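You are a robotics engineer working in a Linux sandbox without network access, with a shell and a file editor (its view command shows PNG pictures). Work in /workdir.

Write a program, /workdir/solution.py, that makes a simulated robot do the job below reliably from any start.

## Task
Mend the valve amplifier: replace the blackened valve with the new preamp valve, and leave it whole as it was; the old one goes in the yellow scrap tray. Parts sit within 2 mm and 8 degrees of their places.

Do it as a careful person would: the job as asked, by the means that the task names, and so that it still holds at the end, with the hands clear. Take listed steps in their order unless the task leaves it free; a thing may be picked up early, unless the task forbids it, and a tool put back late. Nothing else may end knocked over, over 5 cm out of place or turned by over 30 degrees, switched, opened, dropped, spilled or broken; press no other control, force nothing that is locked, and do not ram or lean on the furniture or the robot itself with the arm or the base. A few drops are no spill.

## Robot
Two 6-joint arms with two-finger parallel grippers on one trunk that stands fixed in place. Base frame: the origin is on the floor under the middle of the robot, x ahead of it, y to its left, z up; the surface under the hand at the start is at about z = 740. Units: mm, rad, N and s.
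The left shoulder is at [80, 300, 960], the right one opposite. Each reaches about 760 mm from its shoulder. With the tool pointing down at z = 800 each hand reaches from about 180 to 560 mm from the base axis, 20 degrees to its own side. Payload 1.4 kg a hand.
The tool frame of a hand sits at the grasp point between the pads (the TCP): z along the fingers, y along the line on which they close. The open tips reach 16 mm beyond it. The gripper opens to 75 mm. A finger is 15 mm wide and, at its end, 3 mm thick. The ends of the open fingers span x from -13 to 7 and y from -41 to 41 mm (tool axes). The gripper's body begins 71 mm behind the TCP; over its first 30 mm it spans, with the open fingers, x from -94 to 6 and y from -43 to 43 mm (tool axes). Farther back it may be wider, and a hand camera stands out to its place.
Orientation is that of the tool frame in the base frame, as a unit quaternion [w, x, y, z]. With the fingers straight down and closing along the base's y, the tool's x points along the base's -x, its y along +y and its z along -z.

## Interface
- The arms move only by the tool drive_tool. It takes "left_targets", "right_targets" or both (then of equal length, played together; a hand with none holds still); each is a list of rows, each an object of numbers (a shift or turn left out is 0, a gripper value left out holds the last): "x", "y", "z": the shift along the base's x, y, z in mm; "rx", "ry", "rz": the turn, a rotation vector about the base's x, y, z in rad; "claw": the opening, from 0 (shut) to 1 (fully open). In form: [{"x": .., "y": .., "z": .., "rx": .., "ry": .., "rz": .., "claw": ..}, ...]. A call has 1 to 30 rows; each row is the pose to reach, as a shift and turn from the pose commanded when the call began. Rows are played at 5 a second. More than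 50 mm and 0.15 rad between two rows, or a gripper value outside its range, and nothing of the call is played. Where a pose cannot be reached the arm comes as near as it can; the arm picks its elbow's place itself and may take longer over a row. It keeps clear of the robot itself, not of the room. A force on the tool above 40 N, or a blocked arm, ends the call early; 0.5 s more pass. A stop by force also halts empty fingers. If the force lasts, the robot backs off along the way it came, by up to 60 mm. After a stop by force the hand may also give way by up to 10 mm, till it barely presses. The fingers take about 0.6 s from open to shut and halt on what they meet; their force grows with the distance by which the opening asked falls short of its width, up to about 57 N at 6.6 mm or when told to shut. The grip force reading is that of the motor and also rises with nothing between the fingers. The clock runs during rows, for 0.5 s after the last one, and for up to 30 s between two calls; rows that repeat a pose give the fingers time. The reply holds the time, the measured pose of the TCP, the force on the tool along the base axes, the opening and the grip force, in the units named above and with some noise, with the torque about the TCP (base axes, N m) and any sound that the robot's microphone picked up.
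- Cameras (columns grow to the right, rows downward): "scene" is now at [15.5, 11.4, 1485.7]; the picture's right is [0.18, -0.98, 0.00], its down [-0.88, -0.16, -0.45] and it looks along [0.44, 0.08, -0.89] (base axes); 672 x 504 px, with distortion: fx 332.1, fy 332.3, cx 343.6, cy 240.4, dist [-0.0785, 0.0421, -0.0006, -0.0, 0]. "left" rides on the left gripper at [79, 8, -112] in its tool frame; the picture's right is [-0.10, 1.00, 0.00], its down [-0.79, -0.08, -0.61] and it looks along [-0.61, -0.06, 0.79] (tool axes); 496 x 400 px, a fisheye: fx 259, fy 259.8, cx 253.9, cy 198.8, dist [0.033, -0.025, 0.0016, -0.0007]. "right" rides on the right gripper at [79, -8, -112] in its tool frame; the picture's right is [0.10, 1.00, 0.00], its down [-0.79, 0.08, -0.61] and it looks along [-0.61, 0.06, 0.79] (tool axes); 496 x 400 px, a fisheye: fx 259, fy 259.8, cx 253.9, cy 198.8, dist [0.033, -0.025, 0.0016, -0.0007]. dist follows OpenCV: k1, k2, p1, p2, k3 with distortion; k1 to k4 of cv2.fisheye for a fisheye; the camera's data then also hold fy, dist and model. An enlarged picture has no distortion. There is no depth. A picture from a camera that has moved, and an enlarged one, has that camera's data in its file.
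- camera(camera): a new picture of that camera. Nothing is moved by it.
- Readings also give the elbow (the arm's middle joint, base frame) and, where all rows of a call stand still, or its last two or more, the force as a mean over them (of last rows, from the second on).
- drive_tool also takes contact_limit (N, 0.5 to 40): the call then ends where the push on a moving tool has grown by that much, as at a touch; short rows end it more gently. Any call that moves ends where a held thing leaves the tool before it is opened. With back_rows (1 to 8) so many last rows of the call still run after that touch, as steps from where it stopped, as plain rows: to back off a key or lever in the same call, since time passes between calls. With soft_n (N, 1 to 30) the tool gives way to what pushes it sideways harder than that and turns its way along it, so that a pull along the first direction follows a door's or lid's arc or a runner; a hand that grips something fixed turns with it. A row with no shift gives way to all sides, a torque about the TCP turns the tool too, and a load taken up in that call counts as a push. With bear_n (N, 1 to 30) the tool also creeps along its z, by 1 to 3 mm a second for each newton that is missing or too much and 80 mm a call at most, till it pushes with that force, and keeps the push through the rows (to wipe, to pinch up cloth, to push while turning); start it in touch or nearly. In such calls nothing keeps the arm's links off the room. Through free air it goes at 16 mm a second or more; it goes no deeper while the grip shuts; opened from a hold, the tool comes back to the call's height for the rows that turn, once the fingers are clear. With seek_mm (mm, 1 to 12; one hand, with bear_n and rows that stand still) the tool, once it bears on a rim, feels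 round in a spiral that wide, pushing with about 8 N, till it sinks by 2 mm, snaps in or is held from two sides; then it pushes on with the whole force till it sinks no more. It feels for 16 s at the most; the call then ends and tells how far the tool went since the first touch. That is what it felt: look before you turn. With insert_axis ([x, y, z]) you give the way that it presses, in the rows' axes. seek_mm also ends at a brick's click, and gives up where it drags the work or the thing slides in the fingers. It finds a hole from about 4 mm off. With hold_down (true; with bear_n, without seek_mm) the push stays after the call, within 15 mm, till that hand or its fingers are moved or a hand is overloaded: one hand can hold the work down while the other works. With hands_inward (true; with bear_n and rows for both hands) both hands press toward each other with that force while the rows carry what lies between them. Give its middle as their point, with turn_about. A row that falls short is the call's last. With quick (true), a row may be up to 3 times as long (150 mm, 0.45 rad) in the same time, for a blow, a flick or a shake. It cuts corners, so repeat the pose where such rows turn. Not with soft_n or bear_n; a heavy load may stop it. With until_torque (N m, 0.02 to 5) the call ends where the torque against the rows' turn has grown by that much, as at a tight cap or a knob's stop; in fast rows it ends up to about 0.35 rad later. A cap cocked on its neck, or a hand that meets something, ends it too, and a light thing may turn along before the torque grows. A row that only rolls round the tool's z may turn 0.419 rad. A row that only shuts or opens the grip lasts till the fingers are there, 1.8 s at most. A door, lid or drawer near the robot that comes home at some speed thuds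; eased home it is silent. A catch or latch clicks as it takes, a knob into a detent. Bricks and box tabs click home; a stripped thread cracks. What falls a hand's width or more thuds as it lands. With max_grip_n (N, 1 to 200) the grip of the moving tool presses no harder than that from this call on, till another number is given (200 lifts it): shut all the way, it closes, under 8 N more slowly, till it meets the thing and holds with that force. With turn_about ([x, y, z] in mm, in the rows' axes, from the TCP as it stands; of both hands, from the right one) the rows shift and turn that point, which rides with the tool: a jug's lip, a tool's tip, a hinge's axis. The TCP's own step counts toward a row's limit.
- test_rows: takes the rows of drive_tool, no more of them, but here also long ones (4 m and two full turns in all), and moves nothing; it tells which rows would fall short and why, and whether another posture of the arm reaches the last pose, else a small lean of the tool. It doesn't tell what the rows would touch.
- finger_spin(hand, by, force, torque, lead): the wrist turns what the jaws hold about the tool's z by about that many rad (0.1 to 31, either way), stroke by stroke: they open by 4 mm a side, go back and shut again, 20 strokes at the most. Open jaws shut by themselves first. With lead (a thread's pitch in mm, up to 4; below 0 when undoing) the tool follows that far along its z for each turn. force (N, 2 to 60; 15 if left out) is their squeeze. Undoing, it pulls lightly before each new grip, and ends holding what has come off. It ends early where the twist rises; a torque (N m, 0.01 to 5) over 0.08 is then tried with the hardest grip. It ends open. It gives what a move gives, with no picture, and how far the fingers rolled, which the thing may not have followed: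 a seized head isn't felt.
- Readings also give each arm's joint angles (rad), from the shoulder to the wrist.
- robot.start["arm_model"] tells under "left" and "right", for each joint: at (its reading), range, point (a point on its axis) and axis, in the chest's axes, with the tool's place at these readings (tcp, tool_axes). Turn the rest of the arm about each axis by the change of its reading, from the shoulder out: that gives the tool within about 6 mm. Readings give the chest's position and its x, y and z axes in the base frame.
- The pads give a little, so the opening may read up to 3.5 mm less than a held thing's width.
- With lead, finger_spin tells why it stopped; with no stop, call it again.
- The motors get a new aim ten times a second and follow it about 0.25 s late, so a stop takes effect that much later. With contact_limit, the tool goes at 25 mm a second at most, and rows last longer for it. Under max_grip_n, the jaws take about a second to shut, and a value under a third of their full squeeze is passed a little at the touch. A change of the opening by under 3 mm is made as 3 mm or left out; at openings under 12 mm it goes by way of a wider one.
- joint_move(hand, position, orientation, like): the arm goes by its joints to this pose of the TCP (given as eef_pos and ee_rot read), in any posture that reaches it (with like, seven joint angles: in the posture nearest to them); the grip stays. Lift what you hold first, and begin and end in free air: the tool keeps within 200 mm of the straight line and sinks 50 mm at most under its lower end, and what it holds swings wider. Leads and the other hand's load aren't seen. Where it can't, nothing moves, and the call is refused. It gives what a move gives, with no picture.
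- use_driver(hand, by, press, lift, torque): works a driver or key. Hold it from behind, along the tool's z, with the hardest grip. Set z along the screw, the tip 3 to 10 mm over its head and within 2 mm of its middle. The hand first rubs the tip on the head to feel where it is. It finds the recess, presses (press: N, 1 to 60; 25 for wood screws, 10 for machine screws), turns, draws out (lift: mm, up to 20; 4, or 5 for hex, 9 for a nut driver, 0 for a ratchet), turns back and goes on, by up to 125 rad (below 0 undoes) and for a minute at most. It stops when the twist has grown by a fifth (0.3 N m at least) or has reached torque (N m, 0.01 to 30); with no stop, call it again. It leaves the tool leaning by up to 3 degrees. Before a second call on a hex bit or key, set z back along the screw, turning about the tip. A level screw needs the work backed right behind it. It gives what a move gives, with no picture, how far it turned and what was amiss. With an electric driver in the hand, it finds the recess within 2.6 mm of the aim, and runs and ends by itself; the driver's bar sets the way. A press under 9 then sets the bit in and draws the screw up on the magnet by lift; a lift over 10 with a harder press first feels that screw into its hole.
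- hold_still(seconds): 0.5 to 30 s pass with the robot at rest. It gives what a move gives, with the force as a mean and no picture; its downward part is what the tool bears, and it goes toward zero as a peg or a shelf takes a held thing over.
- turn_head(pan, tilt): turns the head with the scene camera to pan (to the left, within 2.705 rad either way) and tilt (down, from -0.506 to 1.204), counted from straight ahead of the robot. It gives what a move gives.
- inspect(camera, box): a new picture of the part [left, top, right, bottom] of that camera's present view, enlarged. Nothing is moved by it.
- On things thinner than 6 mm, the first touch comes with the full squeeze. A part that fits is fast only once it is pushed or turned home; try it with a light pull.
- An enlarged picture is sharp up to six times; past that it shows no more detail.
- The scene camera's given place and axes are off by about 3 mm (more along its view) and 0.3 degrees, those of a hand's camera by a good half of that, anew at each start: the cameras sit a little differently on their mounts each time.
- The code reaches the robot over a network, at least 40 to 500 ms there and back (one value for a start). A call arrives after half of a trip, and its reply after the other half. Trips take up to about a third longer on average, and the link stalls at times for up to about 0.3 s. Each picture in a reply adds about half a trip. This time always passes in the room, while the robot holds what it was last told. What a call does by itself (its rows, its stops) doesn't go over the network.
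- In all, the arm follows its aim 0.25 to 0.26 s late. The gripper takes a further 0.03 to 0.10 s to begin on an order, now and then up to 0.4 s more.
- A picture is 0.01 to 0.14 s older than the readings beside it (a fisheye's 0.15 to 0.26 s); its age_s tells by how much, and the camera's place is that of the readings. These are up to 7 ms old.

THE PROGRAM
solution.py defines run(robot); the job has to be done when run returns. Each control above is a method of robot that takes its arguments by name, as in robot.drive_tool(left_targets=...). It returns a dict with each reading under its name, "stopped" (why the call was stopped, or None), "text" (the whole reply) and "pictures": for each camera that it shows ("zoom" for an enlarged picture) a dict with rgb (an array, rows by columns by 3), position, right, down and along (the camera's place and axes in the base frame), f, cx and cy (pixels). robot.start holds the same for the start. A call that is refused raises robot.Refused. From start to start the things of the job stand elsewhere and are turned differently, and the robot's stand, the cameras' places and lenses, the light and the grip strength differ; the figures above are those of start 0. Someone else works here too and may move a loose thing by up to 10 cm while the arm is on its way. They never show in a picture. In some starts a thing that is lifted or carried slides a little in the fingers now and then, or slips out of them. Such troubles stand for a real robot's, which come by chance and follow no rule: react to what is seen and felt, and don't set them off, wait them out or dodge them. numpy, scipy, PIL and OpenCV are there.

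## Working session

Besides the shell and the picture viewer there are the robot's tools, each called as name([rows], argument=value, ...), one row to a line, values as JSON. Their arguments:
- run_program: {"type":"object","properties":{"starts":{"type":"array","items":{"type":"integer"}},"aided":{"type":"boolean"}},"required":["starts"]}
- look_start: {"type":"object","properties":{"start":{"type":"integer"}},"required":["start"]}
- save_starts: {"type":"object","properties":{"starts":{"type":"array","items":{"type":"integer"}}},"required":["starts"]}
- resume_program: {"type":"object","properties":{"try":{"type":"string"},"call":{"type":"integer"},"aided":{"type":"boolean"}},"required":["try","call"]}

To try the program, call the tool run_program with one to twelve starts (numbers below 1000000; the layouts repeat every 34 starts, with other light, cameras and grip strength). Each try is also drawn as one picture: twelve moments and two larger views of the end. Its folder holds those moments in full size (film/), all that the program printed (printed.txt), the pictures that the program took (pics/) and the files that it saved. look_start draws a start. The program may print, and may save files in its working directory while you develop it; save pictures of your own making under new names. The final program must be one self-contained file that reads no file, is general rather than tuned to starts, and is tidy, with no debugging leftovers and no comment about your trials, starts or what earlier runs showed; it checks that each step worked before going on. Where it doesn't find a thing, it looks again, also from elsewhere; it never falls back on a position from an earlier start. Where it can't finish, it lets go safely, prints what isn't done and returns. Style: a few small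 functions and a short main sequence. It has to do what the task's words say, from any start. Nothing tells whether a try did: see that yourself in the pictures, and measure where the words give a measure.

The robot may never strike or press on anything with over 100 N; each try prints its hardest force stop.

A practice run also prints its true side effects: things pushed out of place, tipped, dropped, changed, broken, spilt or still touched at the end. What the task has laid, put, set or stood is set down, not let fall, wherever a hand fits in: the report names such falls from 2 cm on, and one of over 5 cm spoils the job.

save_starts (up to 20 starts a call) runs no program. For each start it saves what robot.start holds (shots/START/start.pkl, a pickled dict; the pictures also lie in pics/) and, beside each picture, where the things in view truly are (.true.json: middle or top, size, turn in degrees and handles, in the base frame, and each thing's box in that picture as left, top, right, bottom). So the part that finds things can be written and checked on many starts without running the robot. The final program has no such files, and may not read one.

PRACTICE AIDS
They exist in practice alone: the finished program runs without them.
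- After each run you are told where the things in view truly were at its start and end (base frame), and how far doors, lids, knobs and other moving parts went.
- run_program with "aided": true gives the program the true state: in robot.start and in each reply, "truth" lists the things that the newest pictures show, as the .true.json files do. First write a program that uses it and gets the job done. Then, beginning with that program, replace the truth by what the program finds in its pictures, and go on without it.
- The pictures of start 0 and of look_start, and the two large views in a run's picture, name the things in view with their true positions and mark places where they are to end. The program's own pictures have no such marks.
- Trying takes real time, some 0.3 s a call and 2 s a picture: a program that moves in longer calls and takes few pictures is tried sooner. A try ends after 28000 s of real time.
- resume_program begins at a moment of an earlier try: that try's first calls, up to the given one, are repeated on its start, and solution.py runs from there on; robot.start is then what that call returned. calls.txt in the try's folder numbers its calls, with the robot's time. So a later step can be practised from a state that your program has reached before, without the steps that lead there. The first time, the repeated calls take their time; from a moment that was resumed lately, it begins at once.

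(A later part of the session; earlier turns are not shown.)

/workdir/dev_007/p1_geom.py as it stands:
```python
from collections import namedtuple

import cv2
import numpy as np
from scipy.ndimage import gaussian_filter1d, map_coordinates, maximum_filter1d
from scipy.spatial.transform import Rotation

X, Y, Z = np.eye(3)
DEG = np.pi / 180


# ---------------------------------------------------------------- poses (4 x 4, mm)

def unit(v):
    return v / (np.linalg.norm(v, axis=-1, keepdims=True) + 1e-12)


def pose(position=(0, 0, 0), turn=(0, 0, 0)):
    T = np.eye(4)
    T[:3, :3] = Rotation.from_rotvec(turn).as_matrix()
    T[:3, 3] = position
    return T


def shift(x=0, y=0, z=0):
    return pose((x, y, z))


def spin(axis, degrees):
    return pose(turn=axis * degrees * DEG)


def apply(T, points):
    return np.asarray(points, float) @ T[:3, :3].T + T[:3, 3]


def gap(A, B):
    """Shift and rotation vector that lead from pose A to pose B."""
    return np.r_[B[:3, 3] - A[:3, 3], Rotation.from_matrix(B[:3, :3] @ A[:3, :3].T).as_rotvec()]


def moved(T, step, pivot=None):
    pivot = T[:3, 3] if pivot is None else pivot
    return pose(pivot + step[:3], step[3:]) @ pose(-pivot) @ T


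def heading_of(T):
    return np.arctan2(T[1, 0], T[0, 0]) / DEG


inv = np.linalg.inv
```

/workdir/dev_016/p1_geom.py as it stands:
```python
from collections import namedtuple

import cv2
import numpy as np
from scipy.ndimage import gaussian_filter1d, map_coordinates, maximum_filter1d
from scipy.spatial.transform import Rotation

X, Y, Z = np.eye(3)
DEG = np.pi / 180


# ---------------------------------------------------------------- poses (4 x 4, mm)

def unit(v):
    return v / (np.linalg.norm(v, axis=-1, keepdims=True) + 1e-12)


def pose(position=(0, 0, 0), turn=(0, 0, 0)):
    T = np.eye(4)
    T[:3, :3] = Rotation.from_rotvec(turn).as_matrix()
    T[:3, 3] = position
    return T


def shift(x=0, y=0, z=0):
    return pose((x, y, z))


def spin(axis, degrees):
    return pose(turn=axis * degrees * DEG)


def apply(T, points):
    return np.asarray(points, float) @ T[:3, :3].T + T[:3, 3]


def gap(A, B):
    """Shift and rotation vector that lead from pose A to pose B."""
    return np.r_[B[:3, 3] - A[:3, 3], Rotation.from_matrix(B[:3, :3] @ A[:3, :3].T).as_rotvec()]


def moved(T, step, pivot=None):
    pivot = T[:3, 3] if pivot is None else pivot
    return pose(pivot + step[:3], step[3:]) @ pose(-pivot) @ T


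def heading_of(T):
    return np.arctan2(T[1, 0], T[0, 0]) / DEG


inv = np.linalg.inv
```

```bash
cd /workdir && cat dev/p1_geom.py dev/p2_vis.py
```

```text
from collections import namedtuple
from dataclasses import dataclass

import cv2
import numpy as np
from scipy.ndimage import gaussian_filter, gaussian_filter1d, label, map_coordinates, maximum_filter1d
from scipy.spatial.transform import Rotation

X, Y, Z = np.eye(3)
DEG = np.pi / 180


# ---------------------------------------------------------------- poses (4 x 4, mm)

def unit(v):
    return v / (np.linalg.norm(v, axis=-1, keepdims=True) + 1e-12)


def pose(position=(0, 0, 0), turn=(0, 0, 0)):
    T = np.eye(4)
    T[:3, :3] = Rotation.from_rotvec(turn).as_matrix()
    T[:3, 3] = position
    return T


def shift(x=0, y=0, z=0):
    return pose((x, y, z))


def spin(axis, degrees):
    return pose(turn=axis * degrees * DEG)


def apply(T, points):
    return np.asarray(points, float) @ T[:3, :3].T + T[:3, 3]


def gap(A, B):
    """Shift and rotation vector that lead from pose A to pose B."""
    return np.r_[B[:3, 3] - A[:3, 3], Rotation.from_matrix(B[:3, :3] @ A[:3, :3].T).as_rotvec()]


def moved(T, step, pivot=None):
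    pivot = T[:3, 3] if pivot is None else pivot
    return pose(pivot + step[:3], step[3:]) @ pose(-pivot) @ T


def apart(A, B):
    """How far two poses differ, in mm and degrees together."""
    return np.linalg.norm(gap(A, B) / [1, 1, 1, DEG, DEG, DEG])


def heading_of(vector):
    return np.arctan2(vector[1], vector[0]) / DEG


inv = np.linalg.inv


# ---------------------------------------------------------------- pictures and model fitting

class View:
    """A picture, colour-balanced on the green mat, with its camera model."""

    def __init__(self, picture, gain=None):
        rgb = picture["rgb"].astype(np.float32)
        if gain is None:
            r, g, b = rgb.reshape(-1, 3).T
            mat = (g > 1.08 * r) & (g > b) & (g > 45)
            gain = COLOUR["mat"] / np.median(rgb.reshape(-1, 3)[mat], axis=0) if mat.sum() > 500 else np.ones(3)
        self.gain, self.rgb = gain, (rgb * gain).astype(np.float32)
        self.size = np.array(rgb.shape[1::-1])
        self.eye = np.array(picture["position"], float)
        self.axes = Rotation.from_matrix(np.transpose([picture[k] for k in ("right", "down", "along")])).as_matrix()
        self.f = np.array([picture["f"], picture.get("fy", picture["f"])])
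        self.centre = np.array([picture["cx"], picture["cy"]])
        self.dist = np.array(picture.get("dist", np.zeros(5)), float)
        self.fisheye = picture.get("model") == "fisheye"

    def shift_by(self, T):
        self.eye, self.axes = apply(T, self.eye), T[:3, :3] @ self.axes

    def project(self, points):
        x, y, z = np.moveaxis((np.asarray(points, float) - self.eye) @ self.axes, -1, 0)
        k = self.dist
        if self.fisheye:
            r = np.hypot(x, y) + 1e-9
            angle = np.arctan2(r, z)
            scale = angle * np.polyval([*k[::-1], 1], angle ** 2) / r
            return np.stack([x * scale, y * scale], -1) * self.f + self.centre
        x, y = x / np.maximum(z, 1), y / np.maximum(z, 1)
        r = x * x + y * y
        scale = np.polyval([k[4], k[1], k[0], 1], r) + 2 * k[2] * y + 2 * k[3] * x
        return np.stack([x * scale + k[3] * r, y * scale + k[2] * r], -1) * self.f + self.centre

    def inside(self, pixels, margin=3):
        return ((pixels > margin) & (pixels < self.size - 1 - margin)).all(-1)

    def colours(self, pixels):
        return np.stack([map_coordinates(self.rgb[..., c], [pixels[..., 1], pixels[..., 0]], order=1, mode="nearest")
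                         for c in range(3)], -1)


class Solid(namedtuple("Solid", "frame half colour circular rounding traced")):
    """A box or cylinder of a model. One that is not traced only hides or backs the others."""

    def distance(self, eye, rays, shrink):
        """How far along each ray the solid begins (inf for a miss)."""
        eye, rays = apply(inv(self.frame), eye), rays @ self.frame[:3, :3]
        half = np.maximum(self.half - shrink, 0.01)
        with np.errstate(all="ignore"):
            a, b = (-half - eye) / rays, (half - eye) / rays
            near, far = np.minimum(a, b).max(-1), np.maximum(a, b).min(-1)
            if self.circular:
                flat = (rays[:, :2] ** 2).sum(-1)
                mid = -rays[:, :2] @ eye[:2] / flat
                chord = np.sqrt(mid ** 2 - (eye[:2] @ eye[:2] - half[0] ** 2) / flat)
                near, far = np.maximum(near, mid - chord), np.minimum(far, mid + chord)
            return np.where((near <= far) & (near > 0), near, np.inf)

    def outline(self, eye, spacing):
        """Points of the outline as seen from the eye, with the directions along it and out of it."""
        half, turn = np.maximum(self.half - self.rounding, 0.01), self.frame[:3, :3]

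        def line(middle, axis, reach):
            count = int(2 * reach / spacing)
            return middle + np.outer((np.arange(count) - (count - 1) / 2) * spacing, axis), np.tile(axis, (count, 1))

        if self.circular:
            angles = np.linspace(0, 2 * np.pi, max(16, int(2 * np.pi * self.half[0] / spacing)), endpoint=False)
            radial = np.stack([np.cos(angles), np.sin(angles), 0 * angles], -1)
            lines = [(half[0] * radial + end * half[2] * Z, np.cross(Z, radial)) for end in (-1, 1)]
            toward = apply(inv(self.frame), eye) * (1, 1, 0)
            angle = np.arccos(half[0] / max(half[0], np.linalg.norm(toward)))
            lines += [line(apply(pose(turn=side * angle * Z), unit(toward) * half[0]), Z, half[2]) for side in (-1, 1)]
        else:
            lines = [line((a * u + b * v) * half, w, w @ half - 1)
                     for u, v, w in ((X, Y, Z), (Y, Z, X), (Z, X, Y)) for a in (-1, 1) for b in (-1, 1)]
        spokes, along = (np.vstack(part) @ turn.T for part in zip(*lines))
        points = spokes + self.frame[:3, 3]
        out = unit(np.cross(along, points - eye))
        out *= np.sign((out * spokes).sum(-1))[:, None]
        keep = np.isinf(self.distance(eye, unit(points + 0.005 * out - eye), self.rounding))
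        return (points + self.rounding * out)[keep], along[keep], out[keep]


def box(xs, ys, zs, colour, rounding=0.0, traced=True, circular=False):
    spans = np.array([xs, ys, zs], float)
    return Solid(pose(spans.mean(1)), np.ptp(spans, axis=1) / 2, COLOUR[colour], circular, rounding, traced)


def cylinder(x, y, radius, zs, colour, **options):
    return box((x - radius, x + radius), (y - radius, y + radius), zs, colour, circular=True, **options)


def placed(model, T, **changes):
    return [solid._replace(frame=T @ solid.frame, **changes) for solid in model]


Edges = namedtuple("Edges", "points pixels normals inner outer")
Fit = namedtuple("Fit", "pose share count")


def visible_edges(view, model, T, around, spacing):
    """The model's outline points that lie in view, with the colours expected on their two sides."""
    eye, model = apply(inv(T), view.eye), model + placed(around, inv(T), traced=False)
    traced = [i for i, solid in enumerate(model) if solid.traced]
    outlines = [model[i].outline(eye, spacing) for i in traced]
    owner = np.repeat(traced, [len(o[0]) for o in outlines])
    points, along, out = (np.vstack(part) for part in zip(*outlines))
    depth = np.linalg.norm(points - eye, axis=1)
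    margin = out * depth[:, None] * 1.5 / view.f[0]
    inside, outside = (np.array([solid.distance(eye, unit(points + side * margin - eye), 0.3 * solid.rounding)
                                 for solid in model]) for side in (-1, 1))
    inside[owner, np.arange(len(owner))] = outside[owner, np.arange(len(owner))] = np.inf
    palette = np.array([solid.colour for solid in model])
    inner = palette[owner]
    outer = np.where(np.isinf(outside.min(0))[:, None], COLOUR["mat"], palette[outside.argmin(0)])
    points, along, out = apply(T, points), along @ T[:3, :3].T, out @ T[:3, :3].T
    pixels = view.project(points)
    normals = unit(view.project(points + 0.1 * along) - pixels)[:, ::-1] * (1, -1)
    normals *= np.sign(((view.project(points + 0.1 * out) - pixels) * normals).sum(1))[:, None]
    keep = np.minimum(inside.min(0), outside.min(0)) > depth * (1 - 5 / view.f[0])
    keep &= (np.abs(inner - outer).max(1) > 12) & view.inside(pixels) & ((points - view.eye) @ view.axes[:, 2] > 10)
    return Edges(*(part[keep] for part in (points, pixels, normals, inner, outer)))


def edge_strength(view, edges, offsets, span):
    """How much the picture looks like each edge's colour step, at these offsets along its normal (1 = fully)."""
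    inner, outer = edges.inner, edges.outer
    shading = 0.1 * (inner[:, :, None] * inner[:, None] + outer[:, :, None] * outer[:, None]) + 150 * np.eye(3)
    channel = np.linalg.solve(shading, (outer - inner)[..., None])[..., 0]
    channel /= (channel * (outer - inner)).sum(1, keepdims=True)
    pixels = edges.pixels[:, None] + edges.normals[:, None] * offsets[:, None]
    tangent = edges.normals[:, None, ::-1] * (1, -1)
    rgb = np.mean([view.colours(pixels + k * tangent) for k in (-1, 0, 1)], 0)
    per_pixel = 1 / (offsets[1] - offsets[0])
    slope = gaussian_filter1d((rgb * channel[:, None]).sum(-1), per_pixel, order=1) * per_pixel
    light = (gaussian_filter1d(rgb.mean(-1), span * per_pixel) + 20) / ((inner + outer).mean(1, keepdims=True) / 2 + 20)
    return 4 * slope / np.maximum(light, 0.3) * view.inside(pixels, 1)


def search(strength, slopes, tries=1200):
    """The step (in units of the spread) that lays most of the outline on edges; slopes are pixels per unit."""
    random, reach = np.random.default_rng(0), strength.shape[1] // 2
    mean, root = np.zeros(slopes.shape[1]), np.eye(slopes.shape[1])
    for _ in range(9):
        blur = max(0.6, 0.2 * np.median(np.linalg.norm(slopes @ root, axis=1)))
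        score = gaussian_filter1d(maximum_filter1d(np.clip(strength - 0.1, 0, 0.5), 2 * int(blur) + 1), blur)
        steps = mean + random.standard_normal((tries, len(mean))) @ root.T
        columns = np.clip(np.rint(steps @ slopes.T + reach).astype(int), 0, 2 * reach)
        total = score[np.arange(len(score)), columns].mean(1) - 0.002 * (steps ** 2).sum(1)
        best = steps[np.argsort(-total)[:tries // 20]]
        mean = best.mean(0)
        root = np.linalg.cholesky(np.atleast_2d(np.cov(best.T)) + 0.1 * root @ root.T)
    return mean


def nearest_edges(view, edges, reach):
    """Offset in pixels of the edge next to each outline point, and a weight for it."""
    offsets = np.arange(-reach - 3, reach + 3.1, 0.5)
    strength = edge_strength(view, edges, offsets, 20)
    peak = (strength * np.exp(-0.5 * (offsets / reach) ** 2))[:, 3:-3].argmax(1) + 3
    rows = np.arange(len(peak))
    for _ in range(2):
        peak += np.argmax([strength[rows, peak + k] for k in (-1, 0, 1)], 0) - 1
    a, b, c = (strength[rows, peak + k] for k in (-1, 0, 1))
    found = offsets[peak] + 0.25 * (c - a) / np.maximum(2 * b - a - c, 1e-6)
    return found, np.clip((b - 0.12) / 0.3, 0, 1) * (b >= np.maximum(a, c))


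def fit(view, model, guess, spread, around=(), pivot=None, spacing=4.0):
    """Pose of the model in the picture, among the solids around it.

    Spread: how far the guess may be off, in mm and degrees about the pivot. The share of the outline that
    lies on edges is given for the direction in which it is least.
    """
    pivot = guess[:3, 3] if pivot is None else pivot
    basis = (np.diag(spread) if np.ndim(spread) == 1 else np.array(spread)) * [1, 1, 1, DEG, DEG, DEG]
    basis = basis[basis.any(1)]
    step = np.zeros(len(basis))
    for reach in (0, 5, 3, 2):
        T = moved(guess, step @ basis, pivot)
        edges = visible_edges(view, model, T, around, spacing)
        if len(edges.points) < 12:
            return Fit(guess, 0.0, 0)
        nudges = [moved(guess, (step + 0.01 * e) @ basis, pivot) @ inv(T) for e in np.eye(len(basis))]
        slopes = np.transpose([((view.project(apply(N, edges.points)) - edges.pixels) * edges.normals).sum(1) / 0.01
                               for N in nudges])
        if not reach:
            wide = int(np.clip(2.5 * np.percentile(np.linalg.norm(slopes, axis=1), 80), 8, 120))
            step = search(edge_strength(view, edges, np.arange(-wide, wide + 1.0), 3), slopes)
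            continue
        found, trust = nearest_edges(view, edges, reach)
        change = np.zeros(len(basis))
        for scale in np.geomspace(reach, 0.2 * reach + 0.3, 6):
            weight = trust / (1 + ((found - slopes @ change) / scale) ** 2) ** 2
            weighted = slopes.T * weight
            change = np.linalg.solve(weighted @ slopes + np.eye(len(basis)), weighted @ found - step)
        step = step + change
    agrees = (trust > 0.2) & (np.abs(found - slopes @ change) < max(1.2, 0.4 * view.f[0] / np.linalg.norm(T[:3, 3] - view.eye)))
    held, whole = (normals.T @ normals for normals in (edges.normals[agrees], edges.normals))
    share = np.linalg.eigvals(np.linalg.solve(whole + np.eye(2), held)).real.min()
    return Fit(moved(guess, step @ basis, pivot), share, agrees.sum())


def likeness(view, colour):
    """Picture of how nearly each pixel has this colour, whatever the shade."""
    def features(rgb):
        r, g, b = np.moveaxis(np.log(rgb + 12), -1, 0)
        return np.stack([(r - g) / 0.13, (g - b) / 0.15, (r + g + b) / 1.6], -1)

    seen = features(cv2.GaussianBlur(view.rgb, (0, 0), 0.7))
    odds = lambda c: 1 / (1 + ((seen - features(c)) ** 2).sum(-1)) ** 2
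    return odds(colour) / sum(odds(c) for c in COLOUR.values())


def best(fits):
    return max(fits, key=lambda found: found.share * found.count, default=Fit(None, 0.0, 0))


def find(view, model, middle, reach, turns, spread=(5, 5, 2, 0, 0, 5), around=(), spacing=4.0, rest=np.eye(4)):
    """The best fit of the model, resting that way anywhere within reach (mm) of the middle, at any of these turns."""
    grid = np.mgrid[-reach:reach + 1:5, -reach:reach + 1:5, 0:1].reshape(3, -1).T
    maps = {colour: likeness(view, np.array(colour))
            for colour in {tuple(solid.colour) for solid in model} | {tuple(COLOUR["mat"])}}
    fits = []
    for turn in turns:
        T = middle @ spin(Z, turn) @ rest
        score = np.zeros(len(grid))
        for point, _, normal, inner, outer in zip(*visible_edges(view, model, T, (), 2 * spacing)):
            at, width = view.project(point + grid), max(1.5, 3 * view.f[0] / np.linalg.norm(point - view.eye))
            score += np.sqrt(np.prod([map_coordinates(maps[tuple(colour)], (at + side * normal).T[::-1], order=0)
                                      for colour, side in ((inner, -width), (outer, width))], 0))
        step = grid[score.argmax()]
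        fits.append(fit(view, model, pose(step) @ T, spread, around, middle[:3, 3] + step, spacing))
    return best(fits)
```

```bash
cd /workdir && cat dev/p3_models.py dev/p4_arm.py
```

```text
# ---------------------------------------------------------------- the things of the job
# Each model has its origin in the middle of its foot, x away from its front, z up. The amplifier's origin is on
# its deck under the middle valve; a valve's is under its base, where the pins begin.

COLOUR = {name: np.array(rgb, float) for name, rgb in dict(
    mat=(78, 100, 82), red=(112, 58, 56), cream=(105, 102, 80), black=(42, 42, 42), grey=(66, 64, 64),
    steel=(135, 133, 130), white=(185, 185, 180), wood=(165, 128, 82), yellow=(185, 148, 45), brown=(62, 34, 18),
    rust=(110, 65, 46), glass=(80, 74, 72), smoke=(52, 47, 43), soot=(30, 25, 22), mica=(110, 108, 102),
    tin=(88, 100, 88)).items()}

CHASSIS = [box((-49.5, 110), (-140, 140), (-56, 0), "red", rounding=2.5),
           box((-51.5, -49.5), (-129.5, 129.5), (-45.2, -6), "cream"),
           *(box((-64, -50), (y - 10, y + 10), (-40, -20), "black", traced=False) for y in (-10, 40)),
           box((66.5, 89.5), (46, 110), (0, 46), "grey"), box((57, 99), (55, 103), (0, 42), "grey", traced=False),
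           box((66.5, 89.5), (-114, -30), (0, 58), "grey"), box((57, 99), (-106, -38), (0, 54), "grey", traced=False),
           cylinder(78, 8, 16, (0, 48), "red", traced=False), cylinder(78, 8, 16, (49.9, 50), "white")]
DECK = [*(cylinder(-25.3, y, 2.5, (0.2, 0.3), "white") for y in (-70, 0, 70)),
        *(box((-33, 33), (y - 6, y + 6), (0, 11), "steel", traced=False) for y in (-104, 104)),
        *(cylinder(0, y, radius, (0, top), "glass", traced=False) for y, radius, top in ((-70, 16, 68), (0, 16, 76), (70, 18, 8.8)))]
COLLAR = [cylinder(0, 0, 18.1, (8.9, 9), "white")]
CAGE = [*(box((-35.5, 35.5), (-111.8, 111.8), zs, colour, traced=traced)
          for zs, colour, traced in (((0, 78), "black", True), ((78, 91.9), "black", False), ((91.9, 92), "grey", True))),
        box((-7, 7), (-42, 42), (108, 118), "steel", rounding=2.5)]
CAN = [cylinder(0, 0, 21.15, (-0.7, 63.7), "tin"), cylinder(0, 0, 19.1, (65.5, 65.6), "white"),
       cylinder(0, 0, 6.6, (65.6, 65.65), "black")]
LYING_CAN = [cylinder(0, 0, 21.15, (-0.7, 65.6), "steel", rounding=1), CAN[2]]
VALVE = [cylinder(0, 0, 15.7, (0, 19.5), "brown"), cylinder(0, 0, 14, (19.5, 19.6), "smoke", traced=False),
         *placed([cylinder(0, 0, 2.55, (15.7, 15.8), "white")], shift(z=10.5) @ spin(Y, -90)),
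         *(cylinder(0, 0, 13, (z - 0.1, z), "mica") for z in (25.9, 42.9)),
         box((-6, 6), (-8, 8), (25.9, 42.7), "smoke", traced=False), cylinder(0, 0, 13.5, (49, 55), "black", traced=False)]
SOOTY_VALVE = [cylinder(0, 0, 15.7, (0, 20), "brown"), cylinder(0, 0, 13.7, (20, 51), "soot"),
               cylinder(0, 0, 13.5, (50, 55.5), "white", rounding=2.7)]
LYING_VALVE = [cylinder(0, 0, 15.7, (0, 19.5), "rust"), cylinder(0, 0, 13.8, (19.5, 51), "smoke", rounding=2)]
STAND = [box((-40, 40), (-40, 40), (0, 24), "wood", rounding=3)]
TRAY = [box((-55, 55), (-75, 75), (0, 30), "yellow", rounding=8)]
TRAY_INSIDE = [box((-55, 55), (-75, 75), (0, 3), "yellow"),
               *(box((x - 1, x + 1), (-75, 75), (0, 30), "yellow") for x in (-54, 54)),
               *(box((-55, 55), (y - 1, y + 1), (0, 30), "yellow") for y in (-74, 74))]
ROBOT_PLATE = [box((-200, 158), (-410, 410), (880, 893), "grey")]
SOCKET = shift(y=70)
IN_STAND = shift(z=22)
DECK_HEIGHT = 62


def gripper(width):
    """The hand in its own frame, as far as it hides things from a camera."""
    fingers = [box((x, 7), (side * width / 2, side * (width / 2 + thick)), zs, "black") for side in (-1, 1)
               for x, thick, zs in ((-13, 4, (-5, 16)), (-30, 8, (-35, -5)), (-70, 12, (-71, -35)))]
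    return [*fingers, box((-94, 8), (-50, 50), (-140, -69), "black")]


def grip(height, heading, lean):
    """Tool pose that takes an upright thing at this height, the fingers leaning toward the heading."""
    return shift(z=height) @ spin(Z, heading) @ spin(Y, 180 - lean)


@dataclass(eq=False)
class Part:
    name: str
    model: list
    lying: list             # its model when it lies on its side
    home: np.ndarray        # its place on the amplifier
    height: float
    pins: float
    grip: np.ndarray
    width: float            # between the shut fingers
    opening: float
    squeeze: float
    clearance: float        # how high its foot is carried

    def on_its_side(self):
        """Its pose when it lies across the origin with its top toward x."""
        return shift(z=self.model[0].half[0]) @ spin(Y, 90) @ shift(z=-self.height / 2)


CAGE_PART = Part("cage", CAGE, [], np.eye(4), 118, 0, grip(114, -90, 45), 14, 50, 200, 904)
CAN_PART = Part("shield can", CAN, LYING_CAN, SOCKET, 65, 0, grip(36, -5, 22), 41, 58, 30, 882)
OLD_VALVE = Part("blackened valve", SOOTY_VALVE, LYING_VALVE[:1] + SOOTY_VALVE[1:], SOCKET, 56, 13, grip(45, 18, 55), 28, 44, 30, 915)
NEW_VALVE = Part("new valve", VALVE, LYING_VALVE, SOCKET, 56, 13, grip(40, -10, 22), 28, 56, 35, 852)


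# ---------------------------------------------------------------- the arms

class Trouble(Exception):
    """Something did not work."""


class Arm:
    """One arm. Its readings are off by some mm and degrees; `error` is that offset, as last seen by its camera."""
    MOST_DOUBT = np.array([7, 7, 7, 3, 3, 3.0])
    CLEARANCE = 950

    def __init__(self, robot, side, places):
        self.robot, self.side, self.places = robot, side, places
        self.sign = 1 if side == "left" else -1
        self.error, self.doubt = np.zeros(6), self.MOST_DOUBT
        self.gain = View(robot.start["pictures"][side]).gain
        self.part = self.held = self.wide = None
        self.snapped = self.dropped = False
        self.note(robot.start)

    def note(self, reply):
        turn = Rotation.from_quat(np.roll(reply[self.side + "_ee_rot"], -1)).as_rotvec()
        self.read = pose(reply[self.side + "_eef_pos"], turn)
        self.push, self.width = reply[self.side + "_force"][2], reply[self.side + "_grip_width"]
        self.snapped |= "snap" in reply["text"]

    @property
    def tool(self):
        return moved(self.read, self.error)

    @property
    def load(self):
        """Pose of the held part."""
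        return self.tool @ self.held

    def outward(self, T):
        """Level way from the arm's base to a pose."""
        return (T[:3, 3] - (60, 300 * self.sign, 0)) * (1, 1, 0)

    def within_reach(self, target):
        """The tool pose, leaned outward if it is too far out for a steeper hand."""
        out = self.outward(target)
        needed = (np.linalg.norm(out) - 465 + 0.28 * (target[2, 3] - 767)) / 4.5 * DEG
        more = max(0, needed - np.arcsin(target[:3, 2] @ unit(out)))
        return moved(target, np.r_[0, 0, 0, more * np.cross(unit(out), Z)])

    def drive(self, step, count=1, rest=1, opening=None, **options):
        """Shift and turn the commanded pose by this step in so many rows, then stand still for some more."""
        shares = np.minimum(np.arange(1, count + rest + 1) / count, 1)
        rows = [dict(zip(("x", "y", "z", "rx", "ry", "rz"), map(float, share * step))) for share in shares]
        if opening is not None:
            rows = [dict(row, claw=min(1.0, opening / 75)) for row in rows]
        reply = self.robot.drive_tool(**{self.side + "_targets": rows}, **options)
        self.note(reply)
        if self.part:
            self.places[self.part] = self.load
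            if self.width < 0.6 * self.part.width:
                name, self.part, self.dropped = self.part.name, None, True
                raise Trouble(f"the {name} slipped out of the {self.side} hand")
        if reply["stopped"]:
            raise Trouble(f"the {self.side} arm was stopped: {reply['stopped']}")

    def move(self, target, pace=25, opening=None):
        """Straight to the target, by about `pace` mm a row."""
        step = gap(self.read, moved(self.within_reach(target), -self.error))
        length, angle = np.linalg.norm(step[:3]), np.linalg.norm(step[3:])
        self.doubt = np.minimum(self.doubt + (length / 500 + angle / 2) * self.MOST_DOUBT, self.MOST_DOUBT)
        self.drive(step, int(np.clip(np.ceil(max(length / pace, angle / 0.09)), 1, 28)), opening=opening)

    def settle(self, target, within, pace=10):
        """Move, then work off what friction and sag leave of the way."""
        for tries in range(7):
            miss = gap(self.tool, self.within_reach(target))
            length = np.linalg.norm(miss[:3])
            if length < within and np.linalg.norm(miss[3:]) < within * DEG:
                break
            if tries > 1 and length > 12:
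                raise Trouble(f"the {self.side} hand does not get where it should")
            self.move(target, pace)

    def raised(self, tool):
        """The tool pose, raised to where the hand and its load clear everything on the table."""
        if not self.part:
            return shift(z=max(0, self.CLEARANCE - tool[2, 3])) @ tool
        body = placed(self.part.model, tool @ self.held)[0]
        return shift(z=max(0, self.part.clearance - body.frame[2, 3] + np.abs(body.frame[2, :3]) @ body.half)) @ tool

    def rise(self):
        if apart(self.tool, self.raised(self.tool)) > 6:
            self.move(self.raised(self.tool), 12)

    def travel(self, target, opening=None):
        """Up, across, and down to the target."""
        self.rise()
        self.move(self.raised(target), opening=opening)
        if apart(target, self.raised(target)) > 1:
            self.settle(self.raised(target), 8)
            self.move(target, 15)

    def park(self):
        """Out of the head camera's way."""
        target = shift(270, 420 * self.sign) @ grip(self.CLEARANCE, 0, 22)
        if apart(self.tool, target) > 25:
            self.travel(target)

    def set_opening(self, opening, **options):
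        self.drive(np.zeros(6), 3, opening=opening, **options)

    def look(self, at=None, size=0):
        """A picture of the hand camera, placed by the known error; enlarged about a point if one is given."""
        if at is None:
            view = self.wide = View(self.robot.camera(camera=self.side)["pictures"][self.side], self.gain)
        else:
            view = enlarged(self.robot, self.side, self.wide, at, size)
        view.shift_by(self.tool @ inv(self.read))
        return view

    def hand(self):
        return placed(gripper(self.width), self.tool)

    def anchor(self, view, model, known):
        """Learn the error from a thing whose true pose is known."""
        around = self.hand() + (placed(self.part.model, self.load) if self.part else [])
        found = fit(view, model, known, self.doubt, around, self.tool[:3, 3])
        if found.count < 70 or found.share < 0.48:
            return False
        view.shift_by(known @ inv(found.pose))
        self.error = gap(self.read, known @ inv(found.pose) @ self.tool)
        self.doubt = 0.3 * self.MOST_DOUBT
        return True


def enlarged(robot, camera, wide, at, size):
    """A new, enlarged picture of the region of this size (mm) about a point; `wide` is the camera's whole view."""
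    half = min(0.5, 0.5 * size * wide.f[0] / np.linalg.norm(at - wide.eye) / wide.size[0]) * wide.size
    middle = np.clip(wide.project(at), half, wide.size - half)
    reply = robot.inspect(camera=camera, box=[int(v) for v in (*(middle - half), *(middle + half))])
    return View(reply["pictures"]["zoom"], wide.gain)
```

```bash
cd /workdir && cat dev/p5_job.py
```

```text
# ---------------------------------------------------------------- looking

class Bench:
    """What is known of the things on the table."""

    def __init__(self, robot):
        self.robot, self.places, self.fitted = robot, {}, {CAGE_PART, CAN_PART, OLD_VALVE}
        self.left, self.right = Arm(robot, "left", self.places), Arm(robot, "right", self.places)
        self.amp = self.wide = self.before = None
        self.setbacks = 0

    def close_up(self, at, size):
        return enlarged(self.robot, "scene", self.wide, at, size)

    def on_table(self, x, y):
        return self.amp @ shift(x, y, -DECK_HEIGHT)

    def around(self):
        """The solids that hide or back a part in a picture."""
        return ROBOT_PLATE + placed(CHASSIS + DECK, self.amp)

    def amplifier(self):
        """The model of the amplifier with what is on it now."""
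        if CAGE_PART in self.fitted:
            return CHASSIS + CAGE
        on_socket = [part.model for part in (CAN_PART, OLD_VALVE, NEW_VALVE) if part in self.fitted] + [COLLAR]
        return CHASSIS + DECK + placed(on_socket[0], SOCKET)

    def changes(self):
        """Middles of the patches of the table that look different since the part in work was last seen."""
        grid = apply(self.on_table(0, 0), np.mgrid[-260:260:3, -450:500:3, 18:19][..., 0].transpose(1, 2, 0))
        then, now = (np.log(gaussian_filter(view.colours(view.project(grid)), (1, 1, 0)) + 12)
                     for view in (self.before, self.wide))
        changed = np.linalg.norm(now - then - 0.7 * (now - then).mean(-1, keepdims=True), axis=-1) > 0.1
        patches, count = label(cv2.morphologyEx(changed.astype(np.uint8), cv2.MORPH_OPEN, np.ones((4, 4))))
        largest = sorted((grid[patches == i + 1] for i in range(count)), key=len, reverse=True)
        return [patch.mean(0) for patch in largest[:5] if len(patch) > 50]


def sure(found, name, least=0.5):
    if found.share < least:
        raise Trouble(f"the {name} is not to be seen where it was looked for")
    return found.pose


def survey(bench):
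    """Clear the view and find the amplifier; after a setback the head looks from another side."""
    bench.left.park()
    bench.right.park()
    eye = bench.robot.start["pictures"]["scene"]["position"]
    bench.robot.turn_head(pan=(0.05, 0.25, -0.15)[bench.setbacks % 3], tilt=float(np.arctan2(eye[2] - 780, 430 - eye[0])))
    bench.wide = View(bench.robot.camera(camera="scene")["pictures"]["scene"])
    for model in (CHASSIS + CAGE, CHASSIS + DECK)[::1 if CAGE_PART in bench.fitted else -1]:
        if bench.amp is None or bench.setbacks:
            rough = find(bench.wide, model, shift(430, 30, 802), 200, range(-30, 31, 6)).pose
        else:
            rough = bench.amp
        found = fit(bench.close_up(apply(rough, (20, 0, 20)), 380), model, rough, (3, 3, 2, 0, 0, 1))
        if found.share > 0.55:
            break
    bench.amp = sure(found, "amplifier")


def find_tray(bench):
    return sure(find(bench.wide, TRAY, bench.on_table(60, -270), 190, range(-90, 90, 10)), "scrap tray")


def find_stand(bench):
    return sure(find(bench.wide, STAND, bench.on_table(50, 260), 190, range(-45, 45, 10)), "valve stand")


def look_for(bench, part, spot, seats, around):
    """The best fit of the part near this spot: in one of its seats, or standing or lying on the table or the deck."""
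    if part is CAGE_PART:
        rests, reach, spread, spacing = [(np.eye(4), CAGE, range(-60, 61, 10))], 150, (5, 5, 5, 4, 4, 5), 4
    else:
        rests = [(shift(z=part.pins), part.model, (-70,) if part is CAN_PART else range(-30, 31, 15)),
                 (part.on_its_side(), part.lying, range(0, 360, 30))]
        reach, spread, spacing = 45, (5, 5, 2, 0, 0, 10), 2
    x, y, _ = apply(inv(bench.amp), spot)
    view = bench.close_up(apply(bench.amp, (x, y, -20)), 320 + 2 * reach)
    for seat in seats:
        if np.linalg.norm((seat[:3, 3] - spot)[:2]) < reach:
            found = fit(view, part.model, seat, (2, 2, 2, 1, 1, 5), around, spacing=spacing)
            if found.share > 0.55 and np.linalg.norm(gap(seat, found.pose)[:3]) < 5:
                return found
    levels = [-DECK_HEIGHT, 0] if -130 < x < 160 and abs(y) < 190 else [-DECK_HEIGHT]
    return best(find(view, model, bench.amp @ shift(x, y, level), reach, turns, spread, around, spacing, rest)
                for level in levels for rest, model, turns in rests)


def locate(bench, part):
    """Pose of a part: in its place, near where it was last, or else where the table has changed."""
    seats, around = [bench.amp @ part.home], bench.around()
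    if part in bench.fitted:
        return seats[0]
    if part is OLD_VALVE:
        around += placed(TRAY_INSIDE, find_tray(bench))
    if part is NEW_VALVE:
        stand = find_stand(bench)
        seats, around = [stand @ IN_STAND, *seats], around + placed(STAND, stand @ shift(z=-2))
    if part not in bench.places:
        return seats[0]
    found = look_for(bench, part, apply(bench.places[part], (0, 0, part.height / 2)), seats, around)
    if found.share < 0.55:
        found = best([found, *(look_for(bench, part, spot, seats, around) for spot in bench.changes())])
    return sure(found, part.name, 0.4)


def lies(T):
    return T[2, 2] < 0.7


def see(bench, arm, name, model, T):
    """Pose of a thing before the hand, which is expected at T. Without a model it is fast on the amplifier."""
    view = arm.look()
    anchored = arm.anchor(view, bench.amplifier(), bench.amp)
    if model:
        spread = np.hypot(arm.doubt, (4, 4, 0, 0, 0, 3))
        return sure(fit(view, model, T, spread, bench.around() + arm.hand(), arm.tool[:3, 3], 3), name, 0.55)
    if not anchored:
        raise Trouble(f"the {arm.side} hand's camera does not make out the amplifier")
    return T


def see_load(bench, arm):
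    """Measure anew how the held part sits in the fingers, where it may have slid down or tipped."""
    part = arm.part
    if part is CAGE_PART:
        view, spacing = bench.close_up(apply(arm.load, (0, 0, 40)), 360), 4
    else:
        view, spacing = arm.look(), 1.5
        arm.anchor(view, bench.amplifier(), bench.amp)
        if part is NEW_VALVE:
            view = arm.look(apply(arm.load, (0, 0, 22)), 110)
    around, tool = bench.around() + arm.hand(), arm.tool
    found = fit(view, part.model, arm.load, (3, 3, 3, 2.5, 2.5, 3), around, tool[:3, 3], spacing)
    slid = best(fit(view, part.model, shift(z=-drop) @ tool @ spin(Y, tip) @ inv(part.grip), (6, 6, 6, 4, 4, 3),
                    around, tool[:3, 3], spacing) for drop in (0, 12, 24) for tip in (-20, -10, 0, 10, 20))
    if slid.share * slid.count > 1.25 * found.share * found.count:
        found = slid
    if found.share > 0.35:
        arm.held = inv(tool) @ found.pose
    return found.share > 0.35


# ---------------------------------------------------------------- handling

def fetch(bench, arm, part, T, hold):
    """Grip the part at pose T with the tool at `hold` on it, looking as the hand comes nearer, and lift it."""
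    model = None if part in bench.fitted else part.lying if lies(T) else part.model
    if part is NEW_VALVE and part not in bench.places:
        model = VALVE + placed(STAND, inv(IN_STAND))
    if part in bench.fitted and part in VANTAGE:
        arm.travel(T @ VANTAGE[part], part.opening)
        see(bench, arm, part.name, model, T)
    further = 7 * (bench.setbacks % 3)
    arm.travel(shift(z=60 + further) @ T @ hold, part.opening)
    for above, within in ((25 + further, 3), (0, 1.5)):
        T = see(bench, arm, part.name, model, T)
        arm.settle(shift(z=above) @ T @ hold, within)
    arm.set_opening(0, max_grip_n=part.squeeze)
    if abs(arm.width - part.width) > 4:
        arm.set_opening(part.opening)
        raise Trouble(f"the fingers did not close on the {part.name}")
    arm.part, arm.held, start = part, inv(arm.tool) @ T, arm.tool
    bench.fitted.discard(part)
    for z in (8, 16, 30):
        arm.move(shift(z=z) @ start, 4)


def carry(bench, arm, goal, stages):
    """Take the held part up, across and down to these heights over its goal, minding how it sits in the fingers."""
    arm.rise()
    see_load(bench, arm)
    arm.travel(arm.raised(goal @ inv(arm.held)))
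    for above in stages:
        see_load(bench, arm)
        arm.settle(shift(z=above) @ goal @ inv(arm.held), 2.5)


def lower(arm, goal):
    """Let the held part down toward its goal pose in short steps until it bears; gives the height that is left."""
    free = 12
    for _ in range(40):
        before = arm.load[2, 3]
        step = 0.4 * gap(arm.tool, goal @ inv(arm.held))
        step[2] = -3
        arm.drive(step, 2)
        if arm.push > free + 5 or arm.load[2, 3] < goal[2, 3] - 12:
            break
        if before - arm.load[2, 3] > 2.2:
            free = min(12, arm.push + 1)
    return arm.load[2, 3] - goal[2, 3]


def press(arm):
    """Push the held part down until it is heard to snap home."""
    for _ in range(12):
        if arm.snapped or arm.push > 34:
            break
        arm.drive(np.r_[0, 0, -2.5, 0, 0, 0], 2, rest=2)
    return arm.snapped


def seat(bench, arm, above):
    """Bring the held part down into its place; where it catches, lift it a little, look and aim anew."""
    goal = bench.amp @ arm.part.home
    for tries in range(10):
        aim = goal @ spin(Z, 137 * tries) @ shift(0.25 * tries) @ spin(Z, -137 * tries + 0.5 * tries * (-1) ** tries)
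        if not see_load(bench, arm):
            raise Trouble(f"the {arm.part.name} is not to be made out in the hand")
        arm.settle(shift(z=above) @ aim @ inv(arm.held), 1.3)
        arm.snapped = False
        left = lower(arm, aim)
        if left < 4 and arm.part is CAGE_PART:
            return let_go(arm)
        if left < 4 and press(arm):
            bench.fitted.add(arm.part)
            return let_go(arm)
        above = max(left, 0) + 8
        arm.settle(shift(z=above) @ aim @ inv(arm.held), 3, 4)
    raise Trouble(f"the {arm.part.name} does not go home")


def let_go(arm):
    if arm.push > 6:
        arm.drive(np.r_[0, 0, arm.push / 2.5, 0, 0, 0], 3)
    opening, arm.part, arm.dropped = arm.part.opening, None, False
    arm.set_opening(opening)
    arm.move(shift(z=60) @ arm.tool, 10)


def set_down(arm, spot):
    arm.settle(shift(z=24) @ spot @ inv(arm.held), 4)
    if lower(arm, spot) > 16:
        raise Trouble(f"the {arm.part.name} bears on something above the table")
    let_go(arm)


# ---------------------------------------------------------------- a part that has fallen over

def righting_spot(bench):
    """A free spot, turned so that the left hand can stand up a part that lies there."""
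    spot = shift(300, bench.amp[1, 3] + 290, bench.amp[2, 3] - DECK_HEIGHT)
    return spot @ spin(Z, heading_of(bench.left.outward(spot)) - 65)


def lay_ready(bench, arm):
    spot = righting_spot(bench) @ arm.part.on_its_side()
    arm.travel(arm.raised(shift(*spot[:3, 3]) @ grip(0, heading_of(arm.outward(spot)), 0)))
    arm.travel(shift(z=60) @ spot @ inv(arm.held))
    set_down(arm, spot)


def stand_up(bench, arm):
    arm.travel(shift(z=60) @ righting_spot(bench) @ inv(arm.held))
    set_down(arm, righting_spot(bench))


def choose_move(bench, arm, part, T, deliver):
    """How to hold the part and what to do with it. One that lies is first laid at the righting spot, then stood up."""
    if not lies(T):
        return part.grip, deliver
    from_above, slanted = (shift(x=-6) @ grip(part.height / 2 + 7, 0, lean) for lean in (90, 55))
    if T[:3, 2] @ arm.outward(T) < 0:
        from_above = from_above @ spin(Z, 180)
    if part is OLD_VALVE:
        return from_above, deliver
    miss = gap(T, righting_spot(bench) @ part.on_its_side())
    if np.linalg.norm(miss[:3]) > 60 or np.linalg.norm(miss[3:]) > 20 * DEG:
        return from_above, lay_ready
    return slanted, stand_up


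# ---------------------------------------------------------------- the job

VANTAGE = {CAGE_PART: shift(y=120, z=90) @ CAGE_PART.grip, OLD_VALVE: shift(-20, -90) @ grip(140, 18, 35)}
ASIDE = {CAGE_PART: shift(-135, -170, -DECK_HEIGHT), CAN_PART: shift(-115, 110, -DECK_HEIGHT) @ spin(Z, -70)}


def put_aside(bench, arm):
    spot = bench.amp @ ASIDE[arm.part]
    carry(bench, arm, spot, (70, 24))
    set_down(arm, spot)


def is_aside(bench, part, T):
    return apart(T, bench.amp @ ASIDE[part]) < 25


def scrap(bench, arm):
    """Touch the valve down in the tray, then draw it along in a loose grip till it lies."""
    try:
        tray = find_tray(bench)
        arm.rise()
        arm.move(shift(*tray[:3, 3]) @ grip(210, 10, 25))
        arm.move(shift(*tray[:3, 3]) @ grip(120, 10, 15))
        middle = shift(*see(bench, arm, "scrap tray", TRAY, tray)[:3, 3]) @ spin(Z, 10)
    except Trouble:
        if arm.part:
            survey(bench)
        raise
    arm.settle(middle @ grip(62, 0, 15), 4)
    arm.set_opening(0, max_grip_n=8)
    for x, z in ((0, 52), (8, 44), (15, 35), (19, 27)):
        arm.move(middle @ shift(x) @ grip(z, 0, 15), 4)
    let_go(arm)


def is_in_tray(bench, part, T):
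    return (np.abs(apply(inv(find_tray(bench)) @ T, (0, 0, part.height / 2))) < (45, 65, 40)).all()


def put_in_place(bench, arm):
    *stages, last = {NEW_VALVE: (24, 20), CAN_PART: (68, 66), CAGE_PART: (92, 40, 20)}[arm.part]
    carry(bench, arm, bench.amp @ arm.part.home, stages)
    seat(bench, arm, last)


def is_in_place(bench, part, T):
    return part in bench.fitted or part is CAGE_PART and apart(T, bench.amp) < 4


JOB = [("take the cage off", CAGE_PART, put_aside, is_aside),
       ("take the shield can off", CAN_PART, put_aside, is_aside),
       ("put the blackened valve in the scrap tray", OLD_VALVE, scrap, is_in_tray),
       ("press the new valve into its socket", NEW_VALVE, put_in_place, is_in_place),
       ("press the shield can back on", CAN_PART, put_in_place, is_in_place),
       ("put the cage back on", CAGE_PART, put_in_place, is_in_place)]


def complete(bench, part, deliver, is_done):
    """Look, fetch and deliver until the part is seen where it was set down to stay."""
    arm, move, bench.setbacks = bench.right if part is OLD_VALVE else bench.left, deliver, 0
    for _ in range(12):
        try:
            if not arm.part:
                survey(bench)
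                T, bench.before = locate(bench, part), bench.wide
                if not arm.dropped and is_done(bench, part, T):
                    return True
                hold, move = choose_move(bench, arm, part, T, deliver)
                fetch(bench, arm, part, T, hold)
            move(bench, arm)
        except (Trouble, bench.robot.Refused) as trouble:
            print(f"Setback: {trouble}.")
            bench.setbacks += 1
            if bench.setbacks > 5:
                break
    return False


def stand_down(bench):
    """Set down what is still held and clear the hands."""
    for arm in (bench.left, bench.right):
        try:
            if arm.part:
                spot = shift(300, 400 * arm.sign, bench.amp[2, 3] - DECK_HEIGHT + arm.part.pins)
                spot = spot @ arm.part.on_its_side() if lies(arm.load) else spot
                spot = bench.amp @ ASIDE[arm.part] if arm.part is CAGE_PART else spot
                arm.travel(shift(z=60) @ spot @ inv(arm.held))
                set_down(arm, spot)
            arm.park()
        except (Trouble, bench.robot.Refused) as trouble:
            print(f"Could not clear the {arm.side} hand: {trouble}.")


def run(robot):
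    bench = Bench(robot)
    for number, (_, part, deliver, is_done) in enumerate(JOB):
        if not complete(bench, part, deliver, is_done):
            stand_down(bench)
            print("Not done: " + "; ".join(step[0] for step in JOB[number:]) + ".")
            return
    print("The amplifier is mended.")
```

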